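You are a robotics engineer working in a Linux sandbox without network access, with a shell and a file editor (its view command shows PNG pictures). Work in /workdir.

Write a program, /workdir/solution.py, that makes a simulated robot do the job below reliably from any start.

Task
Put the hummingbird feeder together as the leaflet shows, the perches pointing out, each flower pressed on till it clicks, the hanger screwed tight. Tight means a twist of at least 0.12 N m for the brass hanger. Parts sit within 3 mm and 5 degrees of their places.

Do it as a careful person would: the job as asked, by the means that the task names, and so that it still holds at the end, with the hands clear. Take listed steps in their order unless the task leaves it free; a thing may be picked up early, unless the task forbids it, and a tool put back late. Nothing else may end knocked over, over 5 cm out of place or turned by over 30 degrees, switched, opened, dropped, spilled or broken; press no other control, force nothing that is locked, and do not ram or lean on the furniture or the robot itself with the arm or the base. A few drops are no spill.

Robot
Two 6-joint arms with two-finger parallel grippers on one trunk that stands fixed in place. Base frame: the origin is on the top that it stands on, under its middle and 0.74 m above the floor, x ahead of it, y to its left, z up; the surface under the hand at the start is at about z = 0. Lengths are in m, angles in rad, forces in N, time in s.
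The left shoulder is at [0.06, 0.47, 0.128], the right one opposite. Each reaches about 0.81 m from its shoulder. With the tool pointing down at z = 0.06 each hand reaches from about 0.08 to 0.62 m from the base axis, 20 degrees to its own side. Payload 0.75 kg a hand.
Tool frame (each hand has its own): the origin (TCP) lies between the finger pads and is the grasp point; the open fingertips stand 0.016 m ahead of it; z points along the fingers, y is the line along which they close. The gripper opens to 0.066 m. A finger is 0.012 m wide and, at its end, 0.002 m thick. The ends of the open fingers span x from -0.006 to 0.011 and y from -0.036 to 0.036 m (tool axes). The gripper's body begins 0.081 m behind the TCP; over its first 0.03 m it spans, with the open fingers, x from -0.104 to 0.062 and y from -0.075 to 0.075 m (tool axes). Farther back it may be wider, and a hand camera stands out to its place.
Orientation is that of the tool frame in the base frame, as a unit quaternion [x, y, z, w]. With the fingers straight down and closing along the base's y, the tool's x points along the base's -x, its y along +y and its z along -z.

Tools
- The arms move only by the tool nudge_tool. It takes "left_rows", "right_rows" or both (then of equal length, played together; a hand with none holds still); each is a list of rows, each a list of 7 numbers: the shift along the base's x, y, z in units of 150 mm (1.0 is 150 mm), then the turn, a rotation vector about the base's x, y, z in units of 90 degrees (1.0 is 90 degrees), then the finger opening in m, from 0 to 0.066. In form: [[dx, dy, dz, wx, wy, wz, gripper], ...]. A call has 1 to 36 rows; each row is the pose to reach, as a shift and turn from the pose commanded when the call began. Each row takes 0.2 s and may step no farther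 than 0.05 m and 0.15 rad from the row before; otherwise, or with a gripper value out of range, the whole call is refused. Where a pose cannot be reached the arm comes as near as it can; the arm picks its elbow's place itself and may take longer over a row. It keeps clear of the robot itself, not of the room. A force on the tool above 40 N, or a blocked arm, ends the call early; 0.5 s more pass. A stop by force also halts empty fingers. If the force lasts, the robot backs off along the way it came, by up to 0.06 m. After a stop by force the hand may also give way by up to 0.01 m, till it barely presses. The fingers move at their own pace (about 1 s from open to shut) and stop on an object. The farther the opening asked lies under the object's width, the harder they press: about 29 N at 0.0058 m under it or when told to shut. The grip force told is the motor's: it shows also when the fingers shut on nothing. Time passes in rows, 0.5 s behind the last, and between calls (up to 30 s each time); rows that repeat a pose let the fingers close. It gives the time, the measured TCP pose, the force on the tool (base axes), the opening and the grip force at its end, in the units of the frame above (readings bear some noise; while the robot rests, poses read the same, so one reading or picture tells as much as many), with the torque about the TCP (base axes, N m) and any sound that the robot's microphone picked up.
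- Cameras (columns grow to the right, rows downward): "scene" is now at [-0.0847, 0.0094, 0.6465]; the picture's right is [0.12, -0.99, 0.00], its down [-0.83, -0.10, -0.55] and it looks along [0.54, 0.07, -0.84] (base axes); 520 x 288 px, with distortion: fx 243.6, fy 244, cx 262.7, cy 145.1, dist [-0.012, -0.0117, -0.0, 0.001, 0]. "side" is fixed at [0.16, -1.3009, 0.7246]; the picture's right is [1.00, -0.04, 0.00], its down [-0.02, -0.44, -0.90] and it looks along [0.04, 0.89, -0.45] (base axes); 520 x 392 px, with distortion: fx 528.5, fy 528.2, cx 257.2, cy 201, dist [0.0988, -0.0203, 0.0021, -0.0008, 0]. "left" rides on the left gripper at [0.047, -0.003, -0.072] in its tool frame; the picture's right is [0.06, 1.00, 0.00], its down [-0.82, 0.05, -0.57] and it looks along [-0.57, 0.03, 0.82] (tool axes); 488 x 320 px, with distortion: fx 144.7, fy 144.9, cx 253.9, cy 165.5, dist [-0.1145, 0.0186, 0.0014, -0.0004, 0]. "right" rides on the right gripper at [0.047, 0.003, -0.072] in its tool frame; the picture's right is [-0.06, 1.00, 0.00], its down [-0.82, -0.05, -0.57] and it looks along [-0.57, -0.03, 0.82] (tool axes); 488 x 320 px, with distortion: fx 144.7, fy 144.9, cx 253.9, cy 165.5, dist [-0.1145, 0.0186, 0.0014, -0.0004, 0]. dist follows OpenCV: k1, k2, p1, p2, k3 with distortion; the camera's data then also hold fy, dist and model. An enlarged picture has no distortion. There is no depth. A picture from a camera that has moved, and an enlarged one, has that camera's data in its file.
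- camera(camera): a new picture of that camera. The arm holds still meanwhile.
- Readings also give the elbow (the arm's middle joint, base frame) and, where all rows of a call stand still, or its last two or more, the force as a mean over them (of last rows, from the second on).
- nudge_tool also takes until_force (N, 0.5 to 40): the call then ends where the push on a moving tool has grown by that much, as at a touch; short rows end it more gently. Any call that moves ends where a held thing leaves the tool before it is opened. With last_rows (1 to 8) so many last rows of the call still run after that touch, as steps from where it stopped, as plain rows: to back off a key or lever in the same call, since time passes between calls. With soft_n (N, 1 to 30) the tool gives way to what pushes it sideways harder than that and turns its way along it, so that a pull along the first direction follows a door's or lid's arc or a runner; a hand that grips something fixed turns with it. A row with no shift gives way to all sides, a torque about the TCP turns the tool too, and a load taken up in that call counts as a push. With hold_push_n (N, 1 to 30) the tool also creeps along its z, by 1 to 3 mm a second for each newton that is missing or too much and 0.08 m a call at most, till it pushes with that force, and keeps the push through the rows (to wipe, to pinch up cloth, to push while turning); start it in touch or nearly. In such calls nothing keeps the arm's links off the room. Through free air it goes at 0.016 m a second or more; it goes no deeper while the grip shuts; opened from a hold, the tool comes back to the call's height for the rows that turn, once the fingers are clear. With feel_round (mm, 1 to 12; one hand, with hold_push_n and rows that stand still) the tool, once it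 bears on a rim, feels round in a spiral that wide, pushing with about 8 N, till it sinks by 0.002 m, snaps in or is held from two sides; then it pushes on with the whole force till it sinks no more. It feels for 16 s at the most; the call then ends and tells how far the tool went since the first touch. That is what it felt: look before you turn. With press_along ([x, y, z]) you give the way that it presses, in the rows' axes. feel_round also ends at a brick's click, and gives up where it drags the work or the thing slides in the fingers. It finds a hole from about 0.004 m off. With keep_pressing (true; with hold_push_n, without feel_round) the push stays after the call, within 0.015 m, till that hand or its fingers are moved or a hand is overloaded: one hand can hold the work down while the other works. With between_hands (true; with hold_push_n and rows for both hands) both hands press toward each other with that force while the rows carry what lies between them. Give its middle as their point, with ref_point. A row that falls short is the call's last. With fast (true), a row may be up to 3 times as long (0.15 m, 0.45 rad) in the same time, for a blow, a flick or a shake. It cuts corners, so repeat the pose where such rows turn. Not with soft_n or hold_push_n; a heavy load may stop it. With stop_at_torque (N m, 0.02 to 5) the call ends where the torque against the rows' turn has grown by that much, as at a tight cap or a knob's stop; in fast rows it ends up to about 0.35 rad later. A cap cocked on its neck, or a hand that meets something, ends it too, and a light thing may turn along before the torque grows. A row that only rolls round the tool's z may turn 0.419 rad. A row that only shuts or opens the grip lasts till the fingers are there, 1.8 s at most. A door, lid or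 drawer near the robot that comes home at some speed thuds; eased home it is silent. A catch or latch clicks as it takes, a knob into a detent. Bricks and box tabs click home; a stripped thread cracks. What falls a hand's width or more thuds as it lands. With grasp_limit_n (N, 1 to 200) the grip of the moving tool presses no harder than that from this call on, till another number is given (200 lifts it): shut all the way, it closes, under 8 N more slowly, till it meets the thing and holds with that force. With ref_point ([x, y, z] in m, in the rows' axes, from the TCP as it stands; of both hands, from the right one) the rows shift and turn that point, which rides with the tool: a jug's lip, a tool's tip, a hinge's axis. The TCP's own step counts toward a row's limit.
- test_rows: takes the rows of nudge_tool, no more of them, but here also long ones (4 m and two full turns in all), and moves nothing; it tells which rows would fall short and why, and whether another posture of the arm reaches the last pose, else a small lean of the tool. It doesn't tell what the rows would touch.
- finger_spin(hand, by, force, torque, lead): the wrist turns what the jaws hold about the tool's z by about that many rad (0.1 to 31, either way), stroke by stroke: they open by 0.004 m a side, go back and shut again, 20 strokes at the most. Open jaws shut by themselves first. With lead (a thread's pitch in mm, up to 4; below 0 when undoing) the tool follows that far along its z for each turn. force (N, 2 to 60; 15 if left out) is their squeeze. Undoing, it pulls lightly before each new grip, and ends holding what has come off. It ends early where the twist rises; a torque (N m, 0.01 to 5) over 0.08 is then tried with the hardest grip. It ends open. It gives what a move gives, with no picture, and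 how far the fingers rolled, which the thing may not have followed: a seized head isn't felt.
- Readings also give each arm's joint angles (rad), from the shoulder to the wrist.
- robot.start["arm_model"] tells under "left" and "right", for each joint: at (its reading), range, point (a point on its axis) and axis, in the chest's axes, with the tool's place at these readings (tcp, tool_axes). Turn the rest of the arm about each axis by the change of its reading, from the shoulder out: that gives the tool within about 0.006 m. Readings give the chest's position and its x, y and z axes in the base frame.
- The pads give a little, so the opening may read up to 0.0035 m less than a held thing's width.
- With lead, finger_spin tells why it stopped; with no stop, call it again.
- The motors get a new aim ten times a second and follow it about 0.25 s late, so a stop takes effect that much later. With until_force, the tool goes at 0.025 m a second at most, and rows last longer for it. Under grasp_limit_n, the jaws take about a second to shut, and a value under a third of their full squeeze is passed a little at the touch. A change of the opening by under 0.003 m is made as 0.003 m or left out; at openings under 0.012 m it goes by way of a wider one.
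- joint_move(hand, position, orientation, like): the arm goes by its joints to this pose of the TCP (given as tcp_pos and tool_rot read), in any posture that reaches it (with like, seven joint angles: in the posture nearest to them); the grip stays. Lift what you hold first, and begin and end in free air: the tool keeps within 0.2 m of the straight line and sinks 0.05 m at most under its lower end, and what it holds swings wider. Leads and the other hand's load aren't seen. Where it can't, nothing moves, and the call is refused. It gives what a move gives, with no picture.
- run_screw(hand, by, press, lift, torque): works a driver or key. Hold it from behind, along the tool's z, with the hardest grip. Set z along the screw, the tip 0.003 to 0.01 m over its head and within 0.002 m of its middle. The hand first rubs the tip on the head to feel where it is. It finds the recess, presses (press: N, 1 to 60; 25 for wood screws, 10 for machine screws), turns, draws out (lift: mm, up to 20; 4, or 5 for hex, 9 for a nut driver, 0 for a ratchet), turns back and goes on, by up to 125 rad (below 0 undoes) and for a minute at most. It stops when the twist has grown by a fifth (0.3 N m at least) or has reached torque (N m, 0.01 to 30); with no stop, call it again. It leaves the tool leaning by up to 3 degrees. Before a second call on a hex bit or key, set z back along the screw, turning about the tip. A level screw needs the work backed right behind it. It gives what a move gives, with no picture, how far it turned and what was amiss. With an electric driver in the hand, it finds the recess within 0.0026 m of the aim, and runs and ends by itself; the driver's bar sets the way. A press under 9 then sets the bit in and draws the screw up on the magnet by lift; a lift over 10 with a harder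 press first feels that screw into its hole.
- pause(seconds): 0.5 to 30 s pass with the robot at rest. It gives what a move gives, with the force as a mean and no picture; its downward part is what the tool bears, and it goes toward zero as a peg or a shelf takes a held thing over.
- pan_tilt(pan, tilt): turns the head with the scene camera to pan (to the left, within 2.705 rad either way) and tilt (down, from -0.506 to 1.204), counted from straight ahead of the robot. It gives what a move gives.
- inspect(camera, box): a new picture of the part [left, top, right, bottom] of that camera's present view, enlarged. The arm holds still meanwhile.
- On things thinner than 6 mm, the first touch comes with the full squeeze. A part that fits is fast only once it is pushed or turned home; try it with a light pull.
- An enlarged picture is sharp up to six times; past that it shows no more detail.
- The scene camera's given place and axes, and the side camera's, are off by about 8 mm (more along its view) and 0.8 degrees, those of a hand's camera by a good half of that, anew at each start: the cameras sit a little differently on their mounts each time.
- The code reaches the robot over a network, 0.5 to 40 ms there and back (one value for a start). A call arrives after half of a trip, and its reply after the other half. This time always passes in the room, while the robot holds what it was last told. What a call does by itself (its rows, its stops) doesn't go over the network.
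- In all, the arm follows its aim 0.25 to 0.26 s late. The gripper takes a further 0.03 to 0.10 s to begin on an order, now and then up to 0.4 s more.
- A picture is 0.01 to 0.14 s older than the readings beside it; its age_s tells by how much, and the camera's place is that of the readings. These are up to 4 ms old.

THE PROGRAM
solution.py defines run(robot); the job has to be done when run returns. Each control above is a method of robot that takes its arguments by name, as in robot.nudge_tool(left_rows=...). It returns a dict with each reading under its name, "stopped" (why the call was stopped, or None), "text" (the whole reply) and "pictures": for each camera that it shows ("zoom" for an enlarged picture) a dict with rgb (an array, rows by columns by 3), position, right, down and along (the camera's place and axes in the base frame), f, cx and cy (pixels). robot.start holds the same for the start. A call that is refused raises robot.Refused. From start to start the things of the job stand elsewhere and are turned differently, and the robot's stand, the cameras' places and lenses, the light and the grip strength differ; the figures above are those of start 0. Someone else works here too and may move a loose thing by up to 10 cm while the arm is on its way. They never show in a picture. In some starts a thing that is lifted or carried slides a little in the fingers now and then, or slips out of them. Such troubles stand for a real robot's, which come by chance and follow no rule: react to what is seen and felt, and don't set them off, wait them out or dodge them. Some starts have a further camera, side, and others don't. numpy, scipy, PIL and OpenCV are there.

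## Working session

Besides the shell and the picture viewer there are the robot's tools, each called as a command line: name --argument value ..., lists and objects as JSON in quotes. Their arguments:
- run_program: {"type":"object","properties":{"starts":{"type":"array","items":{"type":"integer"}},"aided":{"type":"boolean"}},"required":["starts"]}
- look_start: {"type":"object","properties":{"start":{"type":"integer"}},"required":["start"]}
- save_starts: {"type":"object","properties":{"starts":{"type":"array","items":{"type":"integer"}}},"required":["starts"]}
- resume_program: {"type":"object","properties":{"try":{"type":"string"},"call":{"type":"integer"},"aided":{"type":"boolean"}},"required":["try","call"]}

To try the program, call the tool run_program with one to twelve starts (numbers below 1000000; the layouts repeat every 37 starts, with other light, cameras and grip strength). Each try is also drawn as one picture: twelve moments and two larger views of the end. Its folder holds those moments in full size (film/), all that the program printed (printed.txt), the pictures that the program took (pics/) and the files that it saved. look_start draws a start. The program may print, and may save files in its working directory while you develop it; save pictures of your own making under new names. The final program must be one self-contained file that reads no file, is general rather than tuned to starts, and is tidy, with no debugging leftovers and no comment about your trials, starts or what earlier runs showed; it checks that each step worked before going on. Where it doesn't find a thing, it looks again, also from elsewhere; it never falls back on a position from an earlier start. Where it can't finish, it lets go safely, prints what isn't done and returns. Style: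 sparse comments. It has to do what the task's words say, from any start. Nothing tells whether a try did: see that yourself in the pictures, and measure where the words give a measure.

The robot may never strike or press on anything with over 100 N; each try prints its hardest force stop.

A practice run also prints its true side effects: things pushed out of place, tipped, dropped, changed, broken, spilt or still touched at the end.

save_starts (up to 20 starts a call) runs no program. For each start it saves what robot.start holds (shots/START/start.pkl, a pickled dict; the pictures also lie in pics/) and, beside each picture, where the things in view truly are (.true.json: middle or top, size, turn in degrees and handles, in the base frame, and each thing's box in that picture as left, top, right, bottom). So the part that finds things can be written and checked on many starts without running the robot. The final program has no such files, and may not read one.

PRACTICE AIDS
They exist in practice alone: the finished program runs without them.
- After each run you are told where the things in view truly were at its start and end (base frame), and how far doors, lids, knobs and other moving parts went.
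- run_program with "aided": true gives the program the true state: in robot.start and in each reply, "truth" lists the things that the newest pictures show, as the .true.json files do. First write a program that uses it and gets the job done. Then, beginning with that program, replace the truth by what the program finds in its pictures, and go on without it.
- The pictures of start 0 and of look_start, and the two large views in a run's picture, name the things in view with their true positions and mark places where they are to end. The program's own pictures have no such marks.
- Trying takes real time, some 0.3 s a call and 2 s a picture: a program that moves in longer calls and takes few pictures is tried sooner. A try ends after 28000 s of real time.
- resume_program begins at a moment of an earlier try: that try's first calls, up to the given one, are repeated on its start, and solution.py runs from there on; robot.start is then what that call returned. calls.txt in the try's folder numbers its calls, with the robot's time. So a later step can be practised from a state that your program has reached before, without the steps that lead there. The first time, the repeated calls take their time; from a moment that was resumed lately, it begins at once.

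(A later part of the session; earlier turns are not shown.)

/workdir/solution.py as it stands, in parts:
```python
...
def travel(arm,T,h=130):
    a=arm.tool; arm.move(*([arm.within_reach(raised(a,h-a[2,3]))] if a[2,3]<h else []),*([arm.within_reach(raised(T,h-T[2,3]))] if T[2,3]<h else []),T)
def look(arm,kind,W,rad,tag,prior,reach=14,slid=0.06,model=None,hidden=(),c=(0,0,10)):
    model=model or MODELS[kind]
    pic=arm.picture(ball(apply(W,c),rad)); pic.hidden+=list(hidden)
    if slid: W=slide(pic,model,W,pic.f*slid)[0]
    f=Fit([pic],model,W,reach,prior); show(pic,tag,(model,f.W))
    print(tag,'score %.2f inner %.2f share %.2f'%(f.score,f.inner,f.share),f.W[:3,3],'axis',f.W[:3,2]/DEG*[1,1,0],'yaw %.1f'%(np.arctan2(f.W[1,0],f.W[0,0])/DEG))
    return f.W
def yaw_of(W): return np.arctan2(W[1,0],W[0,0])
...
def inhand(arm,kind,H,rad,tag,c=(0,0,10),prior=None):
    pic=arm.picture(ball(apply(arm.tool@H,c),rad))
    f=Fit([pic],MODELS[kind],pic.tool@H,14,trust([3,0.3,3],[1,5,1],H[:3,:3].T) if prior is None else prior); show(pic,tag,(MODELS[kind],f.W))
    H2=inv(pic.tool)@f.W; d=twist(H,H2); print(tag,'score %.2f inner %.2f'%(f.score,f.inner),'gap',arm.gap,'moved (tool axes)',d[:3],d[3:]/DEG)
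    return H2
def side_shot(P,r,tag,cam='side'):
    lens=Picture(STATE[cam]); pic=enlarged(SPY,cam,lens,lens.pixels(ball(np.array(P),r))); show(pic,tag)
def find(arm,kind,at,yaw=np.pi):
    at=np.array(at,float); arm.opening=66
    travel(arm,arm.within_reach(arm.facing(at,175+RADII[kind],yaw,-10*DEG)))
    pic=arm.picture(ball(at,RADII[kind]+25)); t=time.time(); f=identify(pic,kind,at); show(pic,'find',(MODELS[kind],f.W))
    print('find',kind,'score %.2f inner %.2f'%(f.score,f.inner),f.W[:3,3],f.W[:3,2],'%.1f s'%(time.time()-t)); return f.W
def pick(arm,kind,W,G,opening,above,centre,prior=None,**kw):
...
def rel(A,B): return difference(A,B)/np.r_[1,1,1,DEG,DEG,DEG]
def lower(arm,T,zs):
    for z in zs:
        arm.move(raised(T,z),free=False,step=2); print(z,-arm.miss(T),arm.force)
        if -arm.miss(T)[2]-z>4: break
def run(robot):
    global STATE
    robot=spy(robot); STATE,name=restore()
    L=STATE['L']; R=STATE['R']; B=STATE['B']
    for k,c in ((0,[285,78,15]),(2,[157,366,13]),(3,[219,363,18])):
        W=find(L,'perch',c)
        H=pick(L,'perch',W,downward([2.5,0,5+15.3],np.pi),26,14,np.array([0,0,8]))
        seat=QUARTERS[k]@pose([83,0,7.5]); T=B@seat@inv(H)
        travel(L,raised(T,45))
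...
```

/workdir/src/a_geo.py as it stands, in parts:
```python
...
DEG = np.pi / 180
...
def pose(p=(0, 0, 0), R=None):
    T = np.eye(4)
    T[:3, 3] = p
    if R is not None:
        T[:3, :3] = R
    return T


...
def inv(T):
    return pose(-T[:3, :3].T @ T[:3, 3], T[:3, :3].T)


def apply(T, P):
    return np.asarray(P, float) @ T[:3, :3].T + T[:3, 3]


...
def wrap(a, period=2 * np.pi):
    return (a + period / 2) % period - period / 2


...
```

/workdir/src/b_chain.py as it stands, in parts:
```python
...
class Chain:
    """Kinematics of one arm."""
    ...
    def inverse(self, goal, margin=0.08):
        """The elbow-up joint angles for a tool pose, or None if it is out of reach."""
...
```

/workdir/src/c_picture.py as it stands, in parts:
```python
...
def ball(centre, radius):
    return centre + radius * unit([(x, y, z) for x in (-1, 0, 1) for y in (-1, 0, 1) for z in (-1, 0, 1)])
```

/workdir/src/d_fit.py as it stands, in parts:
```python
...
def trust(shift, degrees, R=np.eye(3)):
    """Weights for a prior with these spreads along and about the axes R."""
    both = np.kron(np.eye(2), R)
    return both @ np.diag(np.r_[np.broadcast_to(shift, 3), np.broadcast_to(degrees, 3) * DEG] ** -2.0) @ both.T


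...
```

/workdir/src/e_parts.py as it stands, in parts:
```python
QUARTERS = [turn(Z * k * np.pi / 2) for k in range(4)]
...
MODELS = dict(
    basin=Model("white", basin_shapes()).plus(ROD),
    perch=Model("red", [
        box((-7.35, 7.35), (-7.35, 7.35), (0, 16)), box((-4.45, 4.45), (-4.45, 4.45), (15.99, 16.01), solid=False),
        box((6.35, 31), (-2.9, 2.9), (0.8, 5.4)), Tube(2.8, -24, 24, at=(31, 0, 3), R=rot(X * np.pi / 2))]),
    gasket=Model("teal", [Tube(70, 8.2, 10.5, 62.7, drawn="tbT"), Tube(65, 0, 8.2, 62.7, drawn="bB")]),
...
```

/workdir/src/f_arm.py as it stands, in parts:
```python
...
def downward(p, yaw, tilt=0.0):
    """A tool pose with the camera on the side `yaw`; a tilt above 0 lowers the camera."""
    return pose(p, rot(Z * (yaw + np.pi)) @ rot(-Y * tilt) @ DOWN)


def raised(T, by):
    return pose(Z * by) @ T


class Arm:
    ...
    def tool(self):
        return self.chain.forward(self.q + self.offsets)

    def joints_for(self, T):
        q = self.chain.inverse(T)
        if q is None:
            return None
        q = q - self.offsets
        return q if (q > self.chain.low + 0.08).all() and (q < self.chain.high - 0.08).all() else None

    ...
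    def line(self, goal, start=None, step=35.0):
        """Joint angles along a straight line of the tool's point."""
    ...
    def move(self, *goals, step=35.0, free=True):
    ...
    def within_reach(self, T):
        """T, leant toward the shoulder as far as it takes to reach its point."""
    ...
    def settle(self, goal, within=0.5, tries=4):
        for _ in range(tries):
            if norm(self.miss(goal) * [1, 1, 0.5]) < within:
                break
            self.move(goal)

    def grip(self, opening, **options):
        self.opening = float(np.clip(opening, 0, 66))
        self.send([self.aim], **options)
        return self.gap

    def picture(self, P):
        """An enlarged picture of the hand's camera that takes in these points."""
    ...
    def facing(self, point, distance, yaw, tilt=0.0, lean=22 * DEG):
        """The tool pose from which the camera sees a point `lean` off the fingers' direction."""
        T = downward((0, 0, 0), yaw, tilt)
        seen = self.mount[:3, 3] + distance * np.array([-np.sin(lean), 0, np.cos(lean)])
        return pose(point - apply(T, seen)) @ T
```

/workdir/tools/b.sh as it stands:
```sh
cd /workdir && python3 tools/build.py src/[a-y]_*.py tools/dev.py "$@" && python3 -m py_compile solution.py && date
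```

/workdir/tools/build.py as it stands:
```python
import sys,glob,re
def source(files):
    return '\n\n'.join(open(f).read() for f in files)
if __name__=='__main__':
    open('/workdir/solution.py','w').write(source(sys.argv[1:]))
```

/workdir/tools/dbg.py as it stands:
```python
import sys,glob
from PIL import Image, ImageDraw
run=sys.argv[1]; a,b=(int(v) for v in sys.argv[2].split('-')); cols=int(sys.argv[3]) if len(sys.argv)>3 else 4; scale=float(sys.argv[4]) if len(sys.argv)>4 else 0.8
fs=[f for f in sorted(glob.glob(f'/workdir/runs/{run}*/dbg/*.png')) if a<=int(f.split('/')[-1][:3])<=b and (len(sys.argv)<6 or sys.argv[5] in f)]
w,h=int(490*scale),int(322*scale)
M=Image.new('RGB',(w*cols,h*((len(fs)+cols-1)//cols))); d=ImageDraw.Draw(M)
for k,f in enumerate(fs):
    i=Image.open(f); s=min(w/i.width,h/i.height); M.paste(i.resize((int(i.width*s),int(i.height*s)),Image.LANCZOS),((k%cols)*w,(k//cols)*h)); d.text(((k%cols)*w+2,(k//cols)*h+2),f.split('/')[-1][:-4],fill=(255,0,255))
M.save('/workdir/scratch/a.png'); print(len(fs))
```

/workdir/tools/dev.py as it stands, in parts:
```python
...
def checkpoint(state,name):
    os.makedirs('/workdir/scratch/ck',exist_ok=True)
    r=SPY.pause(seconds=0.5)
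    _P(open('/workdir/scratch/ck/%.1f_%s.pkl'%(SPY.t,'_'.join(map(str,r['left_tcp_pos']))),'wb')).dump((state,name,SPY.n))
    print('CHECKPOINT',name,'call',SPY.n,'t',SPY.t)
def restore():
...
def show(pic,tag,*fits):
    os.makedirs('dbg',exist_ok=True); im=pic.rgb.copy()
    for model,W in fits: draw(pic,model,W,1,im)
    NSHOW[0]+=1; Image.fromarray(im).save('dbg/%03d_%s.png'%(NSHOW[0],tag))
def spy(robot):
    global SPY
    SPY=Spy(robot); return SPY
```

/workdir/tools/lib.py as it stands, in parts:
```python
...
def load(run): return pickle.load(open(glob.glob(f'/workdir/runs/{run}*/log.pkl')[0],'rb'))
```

resume_program --try "009_start0" --call 128

```text
start 0: the program ran to its end; ended at 289 s after 119 calls; force stops 0; side effects: none; picture: runs/011_start0/film.png
truly, at the start (base frame, m): nectar basin middle [0.201, 0.066, 0.047], turned 49.0 degrees; feeder perch middle [0.188, 0.275, 0.018], turned -79.0 degrees; feeder perch middle [0.157, 0.366, 0.013], turned -83.0 degrees; feeder perch middle [0.268, 0.243, 0.018], turned 90.0 degrees; feeder perch middle [0.219, 0.363, 0.018], turned 8.0 degrees; basin gasket middle [0.391, 0.264, 0.015], turned -90.0 degrees; feeder cover middle [0.394, -0.262, 0.027], turned 5.0 degrees; bee guard middle [0.347, -0.094, 0.023], turned -14.0 degrees; bee guard middle [0.409, -0.082, 0.013], turned -71.0 degrees; bee guard middle [0.283, -0.195, 0.023], turned -50.0 degrees; bee guard middle [0.283, -0.297, 0.023], turned 88.0 degrees; ant moat middle [0.355, 0.382, 0.023], turned -90.0 degrees; feeder flower middle [0.157, -0.08, 0.011], turned 173.0 degrees; feeder flower middle [0.135, -0.159, 0.011], turned -98.0 degrees; feeder flower middle [0.15, -0.263, 0.014], turned -83.0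 degrees; feeder flower middle [0.184, -0.343, 0.014], turned 8.0 degrees
truly, at the end (base frame, m): nectar basin middle [0.206, 0.014, 0.047], turned 90.0 degrees; feeder perch middle [0.139, 0.083, 0.016], turned 135.0 degrees; feeder perch middle [0.157, 0.366, 0.013], turned -83.0 degrees; feeder perch middle [0.308, 0.045, 0.005], turned 45.0 degrees; feeder perch middle [0.339, -0.07, 0.012], turned -32.0 degrees; basin gasket middle [0.206, 0.015, 0.027], turned -92.0 degrees; feeder cover middle [0.394, -0.262, 0.027], turned 5.0 degrees; bee guard middle [0.406, -0.119, 0.017], turned 28.0 degrees; bee guard middle [0.409, -0.082, 0.013], turned -71.0 degrees; bee guard middle [0.283, -0.195, 0.023], turned -50.0 degrees; bee guard middle [0.283, -0.297, 0.023], turned 88.0 degrees; ant moat middle [0.355, 0.382, 0.023], turned -90.0 degrees; feeder flower middle [0.157, -0.08, 0.011], turned 173.0 degrees; feeder flower middle [0.135, -0.159, 0.011], turned -98.0 degrees; feeder flower middle [0.15, -0.263, 0.014], turned -83.0 degrees; feeder flower middle [0.184, -0.343, 0.014], turned 8.0 degrees
ch in basin [-3.9  -0.92 10.55 -1.76  0.42  1.16]
find perch score 0.99 inner 0.82 [154.15 379.17   2.25] [-0.02  0.24  0.97] 1.0 s
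pre score 0.91 inner 0.87 share 0.98 [153.98 378.7    1.68] axis [-1.55 14.01  0.  ] yaw -82.8
miss [ 11.91 -19.49 -78.64]
gap 0.0 23.2
held score 0.02 inner 0.13 gap 0.0 moved (tool axes) [ 0.   -0.01 -0.03] [-0.12 -1.61 -0.34]
basin score 0.93 inner 0.66 share 0.63 [214.52  11.97   0.26] axis [0.18 0.19 0.  ] yaw 45.2
miss [2.64 0.84 3.48]
13 [ 3.32  0.92 13.54] [ 1.1 -8.1 -0.9]
8 [-1.17  0.35  1.67] [ 1.1 -3.1  2.7]
2 [ 3.02 -0.31  2.85] [  1.  -10.8   1.4]
-3 [-0.87 -0.4  -3.05] [  2.3 -12.3   0.5]
basin score 0.96 inner 0.62 share 0.67 [214.73  11.68   0.14] axis [0.04 0.12 0.  ] yaw 45.2
after score 0.07 inner 0.29 share 1.00 [159.17 -43.26  30.5 ] axis [-3.74 -4.15  0.  ] yaw -133.2
perch in basin [-4.81 -0.61 22.71 -0.26  5.71  1.61]
find perch score 0.85 inner 0.86 [203.63 364.34  10.45] [ 0.02 -0.01  1.  ] 1.0 s
pre score 0.82 inner 0.85 share 0.87 [204.24 364.05   9.38] axis [ 0.14 -0.04  0.  ] yaw 8.9
miss [-0.04  0.06  1.18]
gap 14.3 29.1
held score 0.72 inner 0.68 gap 14.3 moved (tool axes) [-0.32  0.14 -0.75] [-0.26 -3.17 -0.95]
basin score 0.99 inner 0.68 share 0.44 [214.41  12.79   0.25] axis [0.12 0.04 0.  ] yaw 45.1
miss [-0.44 -1.56 -4.61]
13 [ 1.31 -6.36 19.65] [ 1.4  4.9 20.2]
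basin score 0.99 inner 0.66 share 0.56 [209.87  15.32   0.24] axis [ 0.19 -0.04  0.  ] yaw 44.8
after score 0.07 inner 0.29 share 0.76 [266.52 -43.57   9.19] axis [3.04 6.06 0.  ] yaw -42.7
perch in basin [-1.32 -1.27  1.68 -6.38 -2.2   2.39]
CHECKPOINT perches call 212 t 253.6
find gasket score 0.88 inner 0.92 [390.51 268.55   9.04] [ 0.02 -0.    1.  ] 0.2 s
pre score 0.88 inner 0.98 share 0.71 [390.3  268.4    7.95] axis [0.34 0.08 0.  ] yaw -0.1
miss [ 1.96 -0.44  0.42]
gap 6.3 28.6
held score 0.86 inner 1.00 gap 6.3 moved (tool axes) [ 1.92 -0.39  0.29] [-0.07 -0.11  0.03]
held score 0.91 inner 1.00 gap 6.3 moved (tool axes) [ 0.18 -0.02  0.25] [-0.13 -0.05 -0.05]
basin score 0.92 inner 0.62 share 0.53 [209.15  15.53  -0.16] axis [0.09 0.31 0.  ] yaw 44.8
10 [-0.89  2.37  9.08] [-0.1 -1.2  2.1]
6 [-0.9   1.78  8.06] [-3.1  7.8  4.7]
2 [ 1.28 -0.39  5.94] [-4.6  6.3  4.4]
-1 [-0.05  1.61  0.88] [ 0.5 -1.3  2.4]
-3 [-0.65  1.22  0.07] [-3.3  7.3  3.7]
after score 0.96 inner 0.96 share 0.85 [208.72  18.02  21.92] axis [0.46 0.37 0.  ] yaw -0.2
gasket in basin [-0.48  2.37  0.29 -0.06  0.37 -0.02]
CHECKPOINT gasket call 247 t 289.4
```

```bash
cd /workdir && cat runs/011_start0/printed.txt | head -60; python3 tools/dbg.py 011 1-20 4 1
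```

```text
restore /workdir/scratch/ck/158.1_0.1517_0.0673_0.0765.pkl 0.0002999999999999994
find perch score 0.68 inner 0.39 [271.61  69.84  11.38] [0.29 0.16 0.95] 1.1 s
pre score 0.59 inner 0.32 share 0.86 [271.08  70.1   15.59] axis [17.39 12.03  0.  ] yaw 34.6
miss [ 0.62 -0.14 -1.34]
gap 13.899999999999999 29.3
held score 0.21 inner 0.42 gap 13.899999999999999 moved (tool axes) [ 1.44  0.01 -1.35] [ 0.16 -0.3  -0.25]
basin score 0.96 inner 0.69 share 0.46 [213.23  13.1   -0.16] axis [0.6  0.03 0.  ] yaw 45.1
miss [1.57 0.77 0.7 ]
13 [ 0.1  -0.25 13.91] [-0.6 -1.2  2.2]
8 [ 0.39 -0.03 10.82] [ 1.5 -0.2 10.1]
2 [ 0.47 -0.34 10.7 ] [-1.4  1.3 16.4]
basin score 0.84 inner 0.70 share 0.54 [213.33  13.17   0.  ] axis [0.62 0.08 0.  ] yaw 45.1
after score 0.21 inner 0.29 share 0.79 [269.98  68.6   17.37] axis [-0.35  1.6   0.  ] yaw 46.3
perch in basin [-3.9  -0.92 10.55 -1.76  0.42  1.16]
find perch score 0.99 inner 0.82 [154.15 379.17   2.25] [-0.02  0.24  0.97] 1.0 s
pre score 0.91 inner 0.87 share 0.98 [153.98 378.7    1.68] axis [-1.55 14.01  0.  ] yaw -82.8
miss [ 11.91 -19.49 -78.64]
gap 0.0 23.2
held score 0.02 inner 0.13 gap 0.0 moved (tool axes) [ 0.   -0.01 -0.03] [-0.12 -1.61 -0.34]
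basin score 0.93 inner 0.66 share 0.63 [214.52  11.97   0.26] axis [0.18 0.19 0.  ] yaw 45.2
miss [2.64 0.84 3.48]
13 [ 3.32  0.92 13.54] [ 1.1 -8.1 -0.9]
8 [-1.17  0.35  1.67] [ 1.1 -3.1  2.7]
2 [ 3.02 -0.31  2.85] [  1.  -10.8   1.4]
-3 [-0.87 -0.4  -3.05] [  2.3 -12.3   0.5]
basin score 0.96 inner 0.62 share 0.67 [214.73  11.68   0.14] axis [0.04 0.12 0.  ] yaw 45.2
after score 0.07 inner 0.29 share 1.00 [159.17 -43.26  30.5 ] axis [-3.74 -4.15  0.  ] yaw -133.2
perch in basin [-4.81 -0.61 22.71 -0.26  5.71  1.61]
find perch score 0.85 inner 0.86 [203.63 364.34  10.45] [ 0.02 -0.01  1.  ] 1.0 s
pre score 0.82 inner 0.85 share 0.87 [204.24 364.05   9.38] axis [ 0.14 -0.04  0.  ] yaw 8.9
miss [-0.04  0.06  1.18]
gap 14.3 29.1
held score 0.72 inner 0.68 gap 14.3 moved (tool axes) [-0.32  0.14 -0.75] [-0.26 -3.17 -0.95]
basin score 0.99 inner 0.68 share 0.44 [214.41  12.79   0.25] axis [0.12 0.04 0.  ] yaw 45.1
miss [-0.44 -1.56 -4.61]
13 [ 1.31 -6.36 19.65] [ 1.4  4.9 20.2]
basin score 0.99 inner 0.66 share 0.56 [209.87  15.32   0.24] axis [ 0.19 -0.04  0.  ] yaw 44.8
after score 0.07 inner 0.29 share 0.76 [266.52 -43.57   9.19] axis [3.04 6.06 0.  ] yaw -42.7
perch in basin [-1.32 -1.27  1.68 -6.38 -2.2   2.39]
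CHECKPOINT perches call 212 t 253.6
find gasket score 0.88 inner 0.92 [390.51 268.55   9.04] [ 0.02 -0.    1.  ] 0.2 s
pre score 0.88 inner 0.98 share 0.71 [390.3  268.4    7.95] axis [0.34 0.08 0.  ] yaw -0.1
miss [ 1.96 -0.44  0.42]
gap 6.3 28.6
held score 0.86 inner 1.00 gap 6.3 moved (tool axes) [ 1.92 -0.39  0.29] [-0.07 -0.11  0.03]
held score 0.91 inner 1.00 gap 6.3 moved (tool axes) [ 0.18 -0.02  0.25] [-0.13 -0.05 -0.05]
basin score 0.92 inner 0.62 share 0.53 [209.15  15.53  -0.16] axis [0.09 0.31 0.  ] yaw 44.8
10 [-0.89  2.37  9.08] [-0.1 -1.2  2.1]
6 [-0.9   1.78  8.06] [-3.1  7.8  4.7]
2 [ 1.28 -0.39  5.94] [-4.6  6.3  4.4]
-1 [-0.05  1.61  0.88] [ 0.5 -1.3  2.4]
-3 [-0.65  1.22  0.07] [-3.3  7.3  3.7]
after score 0.96 inner 0.96 share 0.85 [208.72  18.02  21.92] axis [0.46 0.37 0.  ] yaw -0.2
gasket in basin [-0.48  2.37  0.29 -0.06  0.37 -0.02]
CHECKPOINT gasket call 247 t 289.4
20
```

View /workdir/runs/011_start0/film.png

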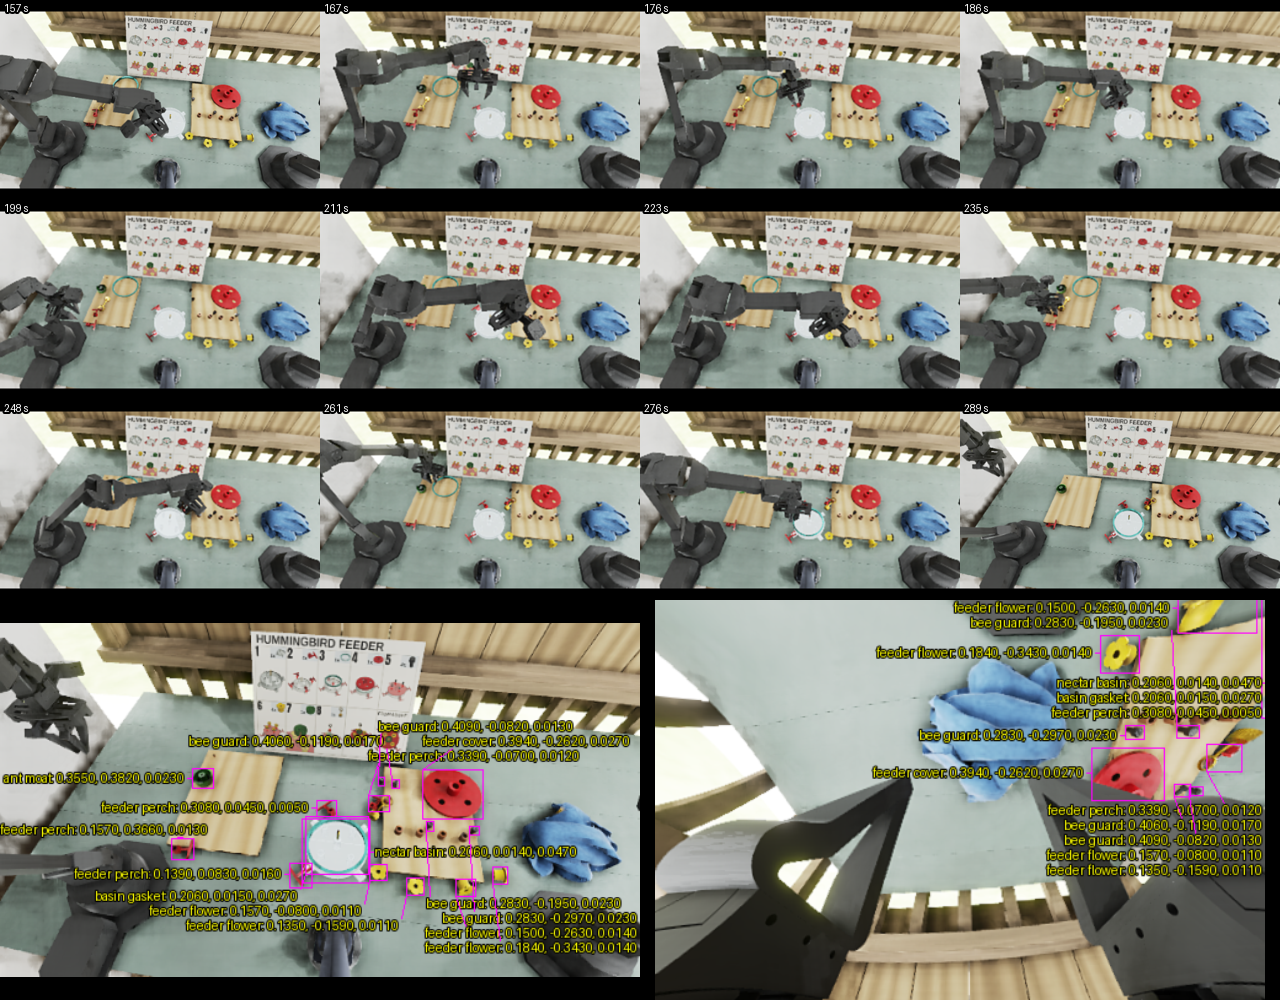

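```bash
cd /workdir && python3 tools/dbg.py 011 1-15 5 0.8; grep -n "" runs/011_start0/calls.txt | sed -n 150,175p | cut -c1-250
```

```text
15
150:150 184.8 s nudge_tool
151:151 185.9 s nudge_tool
152:152 187.4 s nudge_tool
153:153 189.1 s nudge_tool
154:154 190.6 s nudge_tool
155:155 190.6 s inspect
156:156 190.8 s inspect
157:157 194.0 s nudge_tool
158:158 194.0 s inspect
159:159 198.5 s nudge_tool
160:160 198.5 s inspect
161:161 199.3 s nudge_tool
162:162 200.0 s nudge_tool
163:163 200.9 s nudge_tool
164:164 201.9 s nudge_tool
165:165 202.8 s nudge_tool
166:166 205.3 s nudge_tool
167:167 206.2 s nudge_tool
168:168 207.7 s nudge_tool
169:169 211.2 s nudge_tool
170:170 211.2 s inspect
171:171 211.3 s inspect
172:172 212.4 s nudge_tool
173:173 213.3 s nudge_tool
174:174 214.2 s nudge_tool
175:175 215.1 s nudge_tool
```

View /workdir/scratch/a.png

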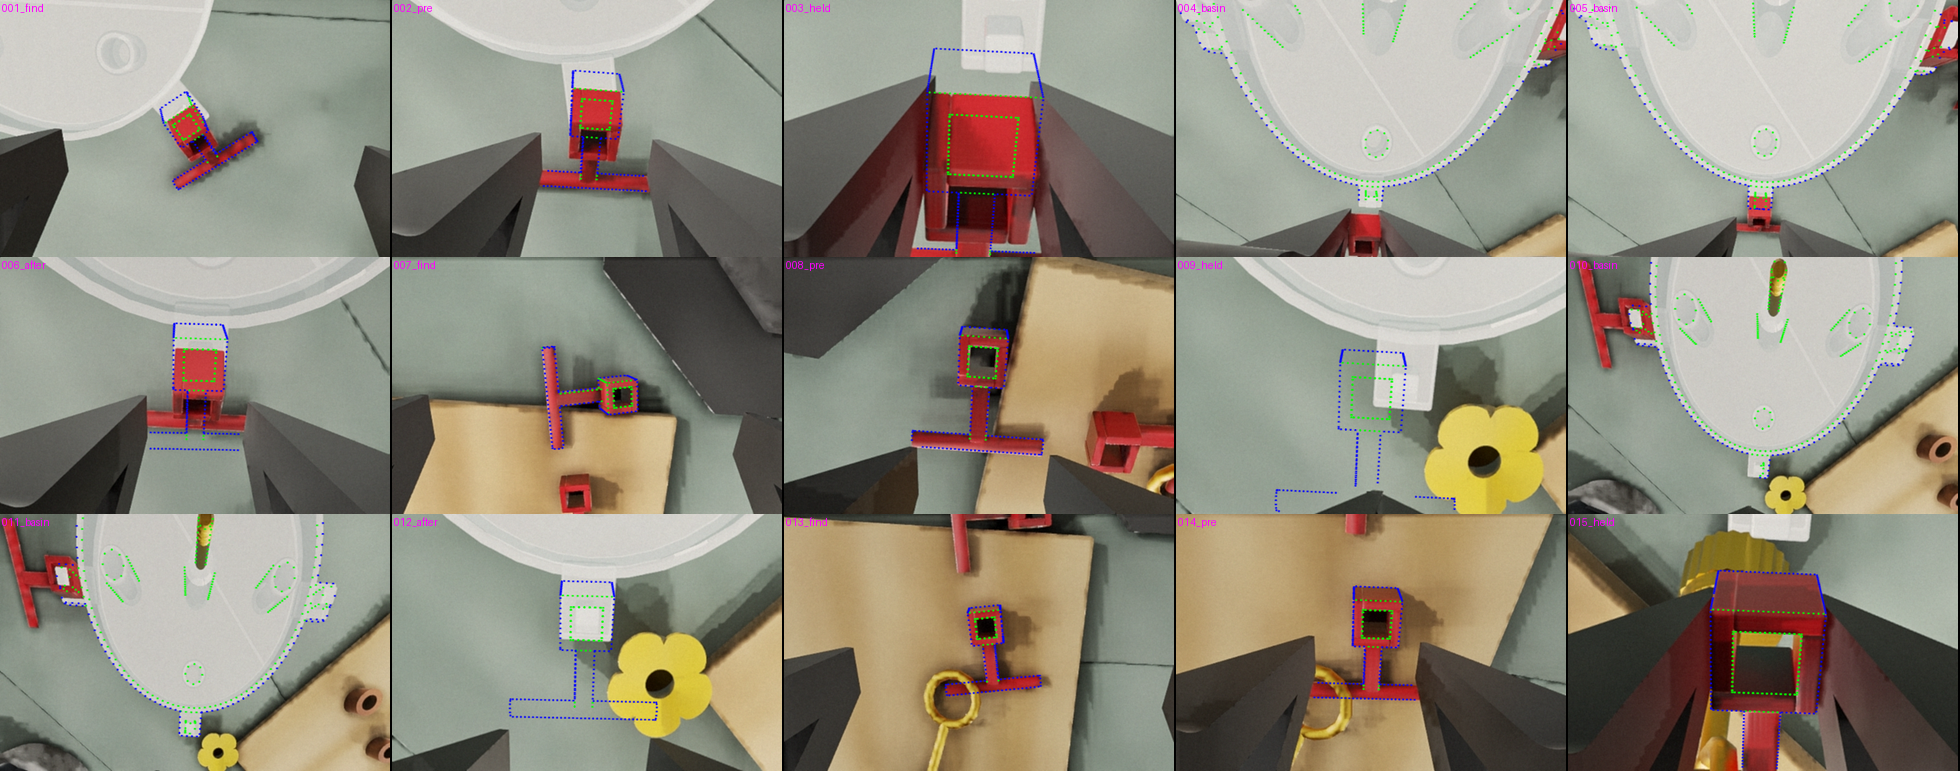

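```bash
cd /workdir
python3 - <<'E'
s=open('scratch/exp.py').read()
a=s.index("def run(robot):")
open('scratch/base.py','w').write(s[:a])
E
cat > scratch/exp.py <<'E'
def run(robot):
    global STATE
    robot=spy(robot); STATE,name=restore()
    L=STATE['L']; R=STATE['R']; B=STATE['B']; print(STATE.keys(), B[:3,3], yaw_of(B)/DEG)
    W=find(R,'cover',[394,-262,20])
    W=min((W@Q for Q in QUARTERS),key=lambda V:abs(wrap(yaw_of(V)-yaw_of(B))))
    G=downward([0,0,14+15.3],np.pi-yaw_of(W)+0.6)@pose([-2.5,0,0])
    H=pick(R,'cover',W,G,48,24,np.array([0,0,22]))
    H=inhand(R,'cover',H,78,'held',prior=trust([3,0.4,3],[1,3,4],H[:3,:3].T))
    seat=pose([0,0,24]); T=B@seat@inv(H)
    side=T[:3,0]*-110
    travel(R,pose(side)@raised(T,85),140)
    H=inhand(R,'cover',H,78,'held',prior=trust([3,0.4,3],[1,3,4],H[:3,:3].T))
    B=look(R,'basin',B,95,'basin',trust(5,[0.3,0.3,3]),hidden=[(MODELS['cover'],R.tool@H)],slid=0.02)
    T=B@seat@inv(H); R.move(raised(T,78)); R.settle(raised(T,78),0.7)
    R.move(raised(T,42),step=10);R.settle(raised(T,42),0.6); 
    pic=R.picture(ball(apply(B,[0,0,60]),90)); show(pic,'hover',(MODELS['basin'],B)); side_shot(apply(B,[0,0,30]),90,'cover')
    lower(R,T,(30,24,18,12,8,4,0,-3,-6,-9)); side_shot(apply(B,[0,0,30]),90,'cover')
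    R.grip(44); R.move(raised(R.tool,110),step=15,free=False); side_shot(apply(B,[0,0,30]),90,'cover')
    W=look(R,'cover',B@seat,95,'after',trust(10,3),slid=0); print('cover in basin',rel(B@seat,W))
    R.move(R.within_reach(R.facing(apply(B,[0,0,30]),220,-np.pi/2,25*DEG)))
    W=look(R,'cover',B@seat,125,'after',trust(10,3),slid=0); print('cover in basin',rel(B@seat,W))
    B2=look(R,'basin',B,125,'basin',trust(5,[0.3,0.3,3]),hidden=[(MODELS['cover'],W)],slid=0); print(rel(B2@seat,W))
    STATE['B']=B; STATE['C']=W; checkpoint(STATE,'cover')
E
sh tools/b.sh scratch/base.py scratch/exp.py
```

```text
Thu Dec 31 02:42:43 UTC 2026
```

resume_program --try "011_start0" --call 247

```text
start 0: the program crashed; ended at 302 s after 13 calls; force stops 0; side effects: hum cover is still touched; picture: runs/012_start0/film.png
truly, at the start (base frame, m): nectar basin middle [0.201, 0.066, 0.047], turned 49.0 degrees; feeder perch middle [0.188, 0.275, 0.018], turned -79.0 degrees; feeder perch middle [0.157, 0.366, 0.013], turned -83.0 degrees; feeder perch middle [0.268, 0.243, 0.018], turned 90.0 degrees; feeder perch middle [0.219, 0.363, 0.018], turned 8.0 degrees; basin gasket middle [0.391, 0.264, 0.015], turned -90.0 degrees; feeder cover middle [0.394, -0.262, 0.027], turned 5.0 degrees; bee guard middle [0.347, -0.094, 0.023], turned -14.0 degrees; bee guard middle [0.409, -0.082, 0.013], turned -71.0 degrees; bee guard middle [0.283, -0.195, 0.023], turned -50.0 degrees; bee guard middle [0.283, -0.297, 0.023], turned 88.0 degrees; ant moat middle [0.355, 0.382, 0.023], turned -90.0 degrees; feeder flower middle [0.157, -0.08, 0.011], turned 173.0 degrees; feeder flower middle [0.135, -0.159, 0.011], turned -98.0 degrees; feeder flower middle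 [0.15, -0.263, 0.014], turned -83.0 degrees; feeder flower middle [0.184, -0.343, 0.014], turned 8.0 degrees
truly, at the end (base frame, m): nectar basin middle [0.207, 0.012, 0.047], turned 89.0 degrees; feeder perch middle [0.14, 0.081, 0.016], turned 134.0 degrees; feeder perch middle [0.157, 0.366, 0.013], turned -83.0 degrees; feeder perch middle [0.308, 0.045, 0.005], turned 45.0 degrees; feeder perch middle [0.339, -0.07, 0.012], turned -32.0 degrees; basin gasket middle [0.208, 0.012, 0.027], turned -96.0 degrees; feeder cover middle [0.395, -0.262, 0.054], turned 5.0 degrees; bee guard middle [0.406, -0.119, 0.017], turned 28.0 degrees; bee guard middle [0.409, -0.082, 0.013], turned -71.0 degrees; bee guard middle [0.283, -0.195, 0.023], turned -50.0 degrees; bee guard middle [0.283, -0.297, 0.023], turned 88.0 degrees; ant moat middle [0.355, 0.382, 0.023], turned -90.0 degrees; feeder flower middle [0.157, -0.08, 0.011], turned 173.0 degrees; feeder flower middle [0.135, -0.159, 0.011], turned -98.0 degrees; feeder flower middle [0.15, -0.263, 0.014], turned -83.0 degrees; feeder flower middle [0.184, -0.343, 0.014], turned 8.0 degrees
restore /workdir/scratch/ck/289.4_0.275_0.5567_0.2038.pkl 0.0006403124237432577
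dict_keys(['L', 'R', 'side', 'B', 'BR']) [209.15  15.53  -0.16] 44.78858403012092
find cover score 1.00 inner 0.98 [ 398.15 -265.71    7.43] [ 0.01 -0.    1.  ] 0.2 s
pre score 1.00 inner 0.95 share 0.79 [ 397.7  -265.31    7.3 ] axis [0.6  0.11 0.  ] yaw 49.9
miss [1.08 0.06 0.68]
gap 31.3 29.0
held score 1.00 inner 0.84 gap 31.3 moved (tool axes) [ 0.04 -0.07 -0.08] [-0.2  -0.38  0.16]
Traceback (most recent call last):
  File "solution.py", line 947, in run
    travel(R,pose(side)@raised(T,85),140)
    ~~~~~~^^^^^^^^^^^^^^^^^^^^^^^^^^^^^^^
  File "solution.py", line 895, in travel
    a=arm.tool; arm.move(*([arm.within_reach(raised(a,h-a[2,3]))] if a[2,3]<h else []),*([arm.within_reach(raised(T,h-T[2,3]))] if T[2,3]<h else []),T)
                ~~~~~~~~^^^^^^^^^^^^^^^^^^^^^^^^^^^^^^^^^^^^^^^^^^^^^^^^^^^^^^^^^^^^^^^^^^^^^^^^^^^^^^^^^^^^^^^^^^^^^^^^^^^^^^^^^^^^^^^^^^^^^^^^^^^^^^^
  File "solution.py", line 656, in move
    path += self.line(goal, path[-1] if path else None, step)
            ~~~~~~~~~^^^^^^^^^^^^^^^^^^^^^^^^^^^^^^^^^^^^^^^^
  File "solution.py", line 639, in line
    raise Trouble(f"the {self.hand} arm cannot reach {goal[:3, 3].round()}")
<run_path>.Trouble: the right arm cannot reach [306.  71. 135.]
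```

```bash
cd /workdir && sed -i 's/np.pi-yaw_of(W)+0.6/1.2-yaw_of(W)/' scratch/exp.py && sh tools/b.sh scratch/base.py scratch/exp.py
```

```text
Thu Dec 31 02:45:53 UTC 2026
```

resume_program --try "011_start0" --call 247

```text
start 0: the program crashed; ended at 302 s after 10 calls; force stops 0; side effects: hum cover is still touched; picture: runs/013_start0/film.png
truly, at the start (base frame, m): nectar basin middle [0.201, 0.066, 0.047], turned 49.0 degrees; feeder perch middle [0.188, 0.275, 0.018], turned -79.0 degrees; feeder perch middle [0.157, 0.366, 0.013], turned -83.0 degrees; feeder perch middle [0.268, 0.243, 0.018], turned 90.0 degrees; feeder perch middle [0.219, 0.363, 0.018], turned 8.0 degrees; basin gasket middle [0.391, 0.264, 0.015], turned -90.0 degrees; feeder cover middle [0.394, -0.262, 0.027], turned 5.0 degrees; bee guard middle [0.347, -0.094, 0.023], turned -14.0 degrees; bee guard middle [0.409, -0.082, 0.013], turned -71.0 degrees; bee guard middle [0.283, -0.195, 0.023], turned -50.0 degrees; bee guard middle [0.283, -0.297, 0.023], turned 88.0 degrees; ant moat middle [0.355, 0.382, 0.023], turned -90.0 degrees; feeder flower middle [0.157, -0.08, 0.011], turned 173.0 degrees; feeder flower middle [0.135, -0.159, 0.011], turned -98.0 degrees; feeder flower middle [0.15, -0.263, 0.014], turned -83.0 degrees; feeder flower middle [0.184, -0.343, 0.014], turned 8.0 degrees
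truly, at the end (base frame, m): nectar basin middle [0.207, 0.012, 0.047], turned 89.0 degrees; feeder perch middle [0.14, 0.081, 0.016], turned 134.0 degrees; feeder perch middle [0.157, 0.366, 0.013], turned -83.0 degrees; feeder perch middle [0.308, 0.045, 0.005], turned 45.0 degrees; feeder perch middle [0.339, -0.07, 0.012], turned -32.0 degrees; basin gasket middle [0.208, 0.012, 0.027], turned -96.0 degrees; feeder cover middle [0.391, -0.261, 0.052], turned 5.0 degrees; bee guard middle [0.406, -0.119, 0.017], turned 28.0 degrees; bee guard middle [0.409, -0.082, 0.013], turned -71.0 degrees; bee guard middle [0.283, -0.195, 0.023], turned -50.0 degrees; bee guard middle [0.283, -0.297, 0.023], turned 88.0 degrees; ant moat middle [0.355, 0.382, 0.023], turned -90.0 degrees; feeder flower middle [0.157, -0.08, 0.011], turned 173.0 degrees; feeder flower middle [0.135, -0.159, 0.011], turned -98.0 degrees; feeder flower middle [0.15, -0.263, 0.014], turned -83.0 degrees; feeder flower middle [0.184, -0.343, 0.014], turned 8.0 degrees
restore /workdir/scratch/ck/289.4_0.275_0.5567_0.2038.pkl 0.0006403124237432577
dict_keys(['L', 'R', 'side', 'B', 'BR']) [209.15  15.53  -0.16] 44.78858403012092
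find cover score 1.00 inner 0.99 [ 398.15 -265.72    7.43] [ 0.01 -0.    1.  ] 0.2 s
pre score 1.00 inner 0.92 share 0.82 [ 396.32 -266.35    7.74] axis [ 0.21 -0.08  0.  ] yaw 50.0
miss [1.17 0.07 1.82]
gap 31.3 29.0
held score 0.92 inner 0.93 gap 31.3 moved (tool axes) [ 0.65 -0.06  0.23] [-0.17  0.03 -0.22]
Traceback (most recent call last):
  File "solution.py", line 947, in run
    travel(R,pose(side)@raised(T,85),140)
    ~~~~~~^^^^^^^^^^^^^^^^^^^^^^^^^^^^^^^
  File "solution.py", line 895, in travel
    a=arm.tool; arm.move(*([arm.within_reach(raised(a,h-a[2,3]))] if a[2,3]<h else []),*([arm.within_reach(raised(T,h-T[2,3]))] if T[2,3]<h else []),T)
                ~~~~~~~~^^^^^^^^^^^^^^^^^^^^^^^^^^^^^^^^^^^^^^^^^^^^^^^^^^^^^^^^^^^^^^^^^^^^^^^^^^^^^^^^^^^^^^^^^^^^^^^^^^^^^^^^^^^^^^^^^^^^^^^^^^^^^^^
  File "solution.py", line 656, in move
    path += self.line(goal, path[-1] if path else None, step)
            ~~~~~~~~~^^^^^^^^^^^^^^^^^^^^^^^^^^^^^^^^^^^^^^^^
  File "solution.py", line 649, in line
    raise Trouble(f"the {self.hand} arm finds no way to {goal[:3, 3].round()}")
<run_path>.Trouble: the right arm finds no way to [158. -87. 140.]
```

```bash
cd /workdir && cat tools/lib.py tools/draw.py tools/build.py tools/truth.py tools/dbg.py; cat > scratch/t6.py <<'E'
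exec(open('/workdir/tools/lib.py').read())
import pickle
s=pickle.load(open('shots/0/start.pkl','rb'))
c=Chain(s,'right'); print(c.low,c.high,c.home); print(c.points,c.axes,c.tool)
for p in ([394,-262,140],[158,-87,140]):
    print(c.inverse(downward(p,1.2)))
E
python3 scratch/t6.py
```

```text
import glob,pickle,sys
for _f in sorted(glob.glob('/workdir/src/[a-y]_*.py')):
    exec(compile(open(_f).read(),_f,'exec'))
np.set_printoptions(precision=2,suppress=True,linewidth=200)
exec(open('/workdir/tools/draw.py').read())
def load(run): return pickle.load(open(glob.glob(f'/workdir/runs/{run}*/log.pkl')[0],'rb'))
from PIL import Image
def sheet(ims,out,cols=4,scale=1.0,labels=None):
    ims=[cv2.resize(np.ascontiguousarray(i),None,fx=scale,fy=scale,interpolation=cv2.INTER_CUBIC if scale>1 else cv2.INTER_AREA) for i in ims]
    w=max(i.shape[1] for i in ims);h=max(i.shape[0] for i in ims)
    M=np.zeros((h*((len(ims)+cols-1)//cols),w*cols,3),np.uint8)
    for k,i in enumerate(ims):
        y,x=(k//cols)*h,(k%cols)*w
        M[y:y+i.shape[0],x:x+i.shape[1]]=i
        cv2.putText(M,str(labels[k] if labels else k),(x+2,y+12),cv2.FONT_HERSHEY_SIMPLEX,0.45,(255,0,255),1)
    Image.fromarray(M).save(out)
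def draw(pic,model,W,scale=1,im=None,col=(0,255,0)):
    if im is None: im=cv2.resize(pic.rgb,None,fx=scale,fy=scale,interpolation=cv2.INTER_CUBIC)
    l=Outline(pic,model,W,spacing=5)
    for (u,v),o in zip(l.uv,l.outer):
        cv2.circle(im,(int(round(((u+.5)*scale-.5)*16)),int(round(((v+.5)*scale-.5)*16))),10,(0,0,255) if o else col,-1,cv2.LINE_AA,4)
    return im
import sys,glob,re
def source(files):
    return '\n\n'.join(open(f).read() for f in files)
if __name__=='__main__':
    open('/workdir/solution.py','w').write(source(sys.argv[1:]))
import json,glob
def things(s):
    out=[]
    for f in glob.glob(f'/workdir/shots/{s}/pics/*.true.json'):
        for t in json.load(open(f))['things']:
            if not any(o['name']==t['name'] and o['centre']==t['centre'] for o in out): out.append(t)
    return sorted(out,key=lambda t:t['name'])
if __name__=='__main__':
    for s in range(20):
        T=things(s)
        print(s,len(glob.glob(f'/workdir/shots/{s}/pics/*.true.json')),end=': ')
        for t in T:
            c=t['centre']
            print(f"{t['name'].split()[-1][:4]}({c[0]*1000:.0f},{c[1]*1000:.0f},{c[2]*1000:.0f}|{t['yaw']:.0f},{t['tilt']})",end=' ')
        print()
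    S={}
    for s in range(20):
        for t in things(s): S.setdefault(t['name'],set()).add(tuple(t['size']))
    print(S)
import sys,glob
from PIL import Image, ImageDraw
run=sys.argv[1]; a,b=(int(v) for v in sys.argv[2].split('-')); cols=int(sys.argv[3]) if len(sys.argv)>3 else 4; scale=float(sys.argv[4]) if len(sys.argv)>4 else 0.8
fs=[f for f in sorted(glob.glob(f'/workdir/runs/{run}*/dbg/*.png')) if a<=int(f.split('/')[-1][:3])<=b and (len(sys.argv)<6 or sys.argv[5] in f)]
w,h=int(490*scale),int(322*scale)
M=Image.new('RGB',(w*cols,h*((len(fs)+cols-1)//cols))); d=ImageDraw.Draw(M)
for k,f in enumerate(fs):
    i=Image.open(f); s=min(w/i.width,h/i.height); M.paste(i.resize((int(i.width*s),int(i.height*s)),Image.LANCZOS),((k%cols)*w,(k//cols)*h)); d.text(((k%cols)*w+2,(k//cols)*h+2),f.split('/')[-1][:-4],fill=(255,0,255))
M.save('/workdir/scratch/a.png'); print(len(fs))
[-3.05 -1.82  0.03 -3.05 -1.83 -3.05] [3.05 1.22 3.11 3.05 2.2  3.05] [ 0.64 -0.15  1.55  0.    1.75  0.64]
[[  59.9 -470.    80.1]
 [  59.9 -470.   128.1]
 [  72.  -460.9  433.6]
 [ 229.8 -342.5  466. ]
 [ 308.8 -283.3  482.2]
 [ 307.  -284.3  377.5]] [[ 0.    0.    1.  ]
 [-0.6   0.8   0.  ]
 [-0.6   0.8   0.  ]
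 [ 0.79  0.59  0.16]
 [-0.6   0.8   0.  ]
 [-0.02 -0.01 -1.  ]] [[  -1.     -0.     -0.02  305.4 ]
 [  -0.      1.     -0.01 -285.3 ]
 [   0.02   -0.01   -1.    282.5 ]
 [   0.      0.      0.      1.  ]]
[0.56 0.15 1.68 0.   1.31 2.5 ]
None
```

```bash
cd /workdir && cat >> tools/lib.py <<'E'
def load_ck(pattern):
    class U(pickle.Unpickler):
        def persistent_load(s,k): return None if k=='robot' else globals()[k]
    return U(open(glob.glob('/workdir/scratch/ck/'+pattern+'*')[0],'rb')).load()[0]
E
cat > scratch/t6.py <<'E'
exec(open('/workdir/tools/lib.py').read())
S=load_ck('289'); R=S['R']
q0=R.joints_for(downward([394,-262,140],1.2)); print(q0)
for a in np.arange(1.0,1.3,0.03):
    T=downward([158,-87,140],a); q1=R.joints_for(T); print(a,q1)
    try: print(len(R.line(T,q0)))
    except Trouble as e: print(e)
E
python3 scratch/t6.py
```

```text
[0.53 0.14 1.68 0.08 1.33 2.43]
1.0 [ 1.3   0.14  1.67  0.08  1.34 -2.89]
56
1.03 [ 1.3   0.14  1.67  0.08  1.34 -2.92]
56
1.06 [ 1.3   0.14  1.67  0.08  1.34 -2.95]
56
1.09 None
the right arm cannot reach [158. -87. 140.]
1.12 None
the right arm cannot reach [158. -87. 140.]
1.1500000000000001 None
the right arm cannot reach [158. -87. 140.]
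1.1800000000000002 None
the right arm cannot reach [158. -87. 140.]
1.2100000000000002 None
the right arm cannot reach [158. -87. 140.]
1.2400000000000002 None
the right arm cannot reach [158. -87. 140.]
1.2700000000000002 None
the right arm cannot reach [158. -87. 140.]
1.3000000000000003 None
the right arm cannot reach [158. -87. 140.]
```

```bash
cd /workdir && sed -i 's/1.2-yaw_of(W)/2.4-yaw_of(W)/' scratch/exp.py && sh tools/b.sh scratch/base.py scratch/exp.py
```

```text
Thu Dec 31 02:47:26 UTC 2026
```

resume_program --try "011_start0" --call 247

```text
start 0: the program ran to its end; ended at 326 s after 37 calls; force stops 0; side effects: none; picture: runs/014_start0/film.png
truly, at the start (base frame, m): nectar basin middle [0.201, 0.066, 0.047], turned 49.0 degrees; feeder perch middle [0.188, 0.275, 0.018], turned -79.0 degrees; feeder perch middle [0.157, 0.366, 0.013], turned -83.0 degrees; feeder perch middle [0.268, 0.243, 0.018], turned 90.0 degrees; feeder perch middle [0.219, 0.363, 0.018], turned 8.0 degrees; basin gasket middle [0.391, 0.264, 0.015], turned -90.0 degrees; feeder cover middle [0.394, -0.262, 0.027], turned 5.0 degrees; bee guard middle [0.347, -0.094, 0.023], turned -14.0 degrees; bee guard middle [0.409, -0.082, 0.013], turned -71.0 degrees; bee guard middle [0.283, -0.195, 0.023], turned -50.0 degrees; bee guard middle [0.283, -0.297, 0.023], turned 88.0 degrees; ant moat middle [0.355, 0.382, 0.023], turned -90.0 degrees; feeder flower middle [0.157, -0.08, 0.011], turned 173.0 degrees; feeder flower middle [0.135, -0.159, 0.011], turned -98.0 degrees; feeder flower middle [0.15, -0.263, 0.014], turned -83.0 degrees; feeder flower middle [0.184, -0.343, 0.014], turned 8.0 degrees
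truly, at the end (base frame, m): nectar basin middle [0.219, -0.001, 0.047], turned 89.0 degrees; feeder perch middle [0.152, 0.068, 0.016], turned 136.0 degrees; feeder perch middle [0.157, 0.366, 0.013], turned -83.0 degrees; feeder perch middle [0.308, 0.044, 0.005], turned 45.0 degrees; feeder perch middle [0.339, -0.07, 0.012], turned -32.0 degrees; basin gasket middle [0.22, -0.002, 0.027], turned -89.0 degrees; feeder cover middle [0.248, 0.054, 0.06], turned 8.0 degrees; bee guard middle [0.406, -0.119, 0.017], turned 28.0 degrees; bee guard middle [0.409, -0.082, 0.013], turned -71.0 degrees; bee guard middle [0.283, -0.195, 0.023], turned -50.0 degrees; bee guard middle [0.283, -0.297, 0.023], turned 88.0 degrees; ant moat middle [0.355, 0.382, 0.023], turned -90.0 degrees; feeder flower middle [0.157, -0.082, 0.011], turned 164.0 degrees; feeder flower middle [0.135, -0.159, 0.011], turned -98.0 degrees; feeder flower middle [0.15, -0.263, 0.014], turned -83.0 degrees; feeder flower middle [0.184, -0.343, 0.014], turned 8.0 degrees
restore /workdir/scratch/ck/289.4_0.275_0.5567_0.2038.pkl 0.0006403124237432577
dict_keys(['L', 'R', 'side', 'B', 'BR']) [209.15  15.53  -0.16] 44.78858403012092
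find cover score 1.00 inner 0.99 [ 398.15 -265.72    7.43] [ 0.01 -0.    1.  ] 0.2 s
pre score 1.00 inner 0.91 share 0.81 [ 397.41 -266.35    7.61] axis [ 0.61 -0.26  0.  ] yaw 49.9
miss [ 0.22  0.85 -0.27]
gap 30.4 29.3
held score 0.99 inner 0.90 gap 30.4 moved (tool axes) [ 0.19 -0.31  0.21] [0.45 0.23 0.34]
held score 0.98 inner 0.84 gap 30.4 moved (tool axes) [0.11 0.02 0.25] [-0.34  0.07 -0.33]
basin score 0.06 inner 0.40 share 0.08 [208.34  28.88  -3.2 ] axis [0.07 0.34 0.  ] yaw 44.8
30 [-2.07  0.02 44.24] [-4.2  3.6 30.9]
after score 0.13 inner 0.18 share 1.00 [207.19  33.03  25.43] axis [1.33 0.63 0.  ] yaw 45.2
cover in basin [1.96 3.66 4.66 0.69 1.1  0.32]
after score 0.07 inner 0.32 share 0.78 [208.71  25.67  24.44] axis [1.5 0.1 0. ] yaw 42.1
cover in basin [-2.15 -2.63  3.63  1.16  0.87 -2.76]
basin score 0.18 inner 0.28 share 0.49 [207.28  32.5   -7.5 ] axis [0.19 0.47 0.  ] yaw 46.6
[-4.25 -5.84  7.89  1.18  0.68 -4.51]
CHECKPOINT cover call 284 t 326.1
```

```bash
cd /workdir && python3 tools/dbg.py 014 1-15 4 0.8
```

```text
12
```

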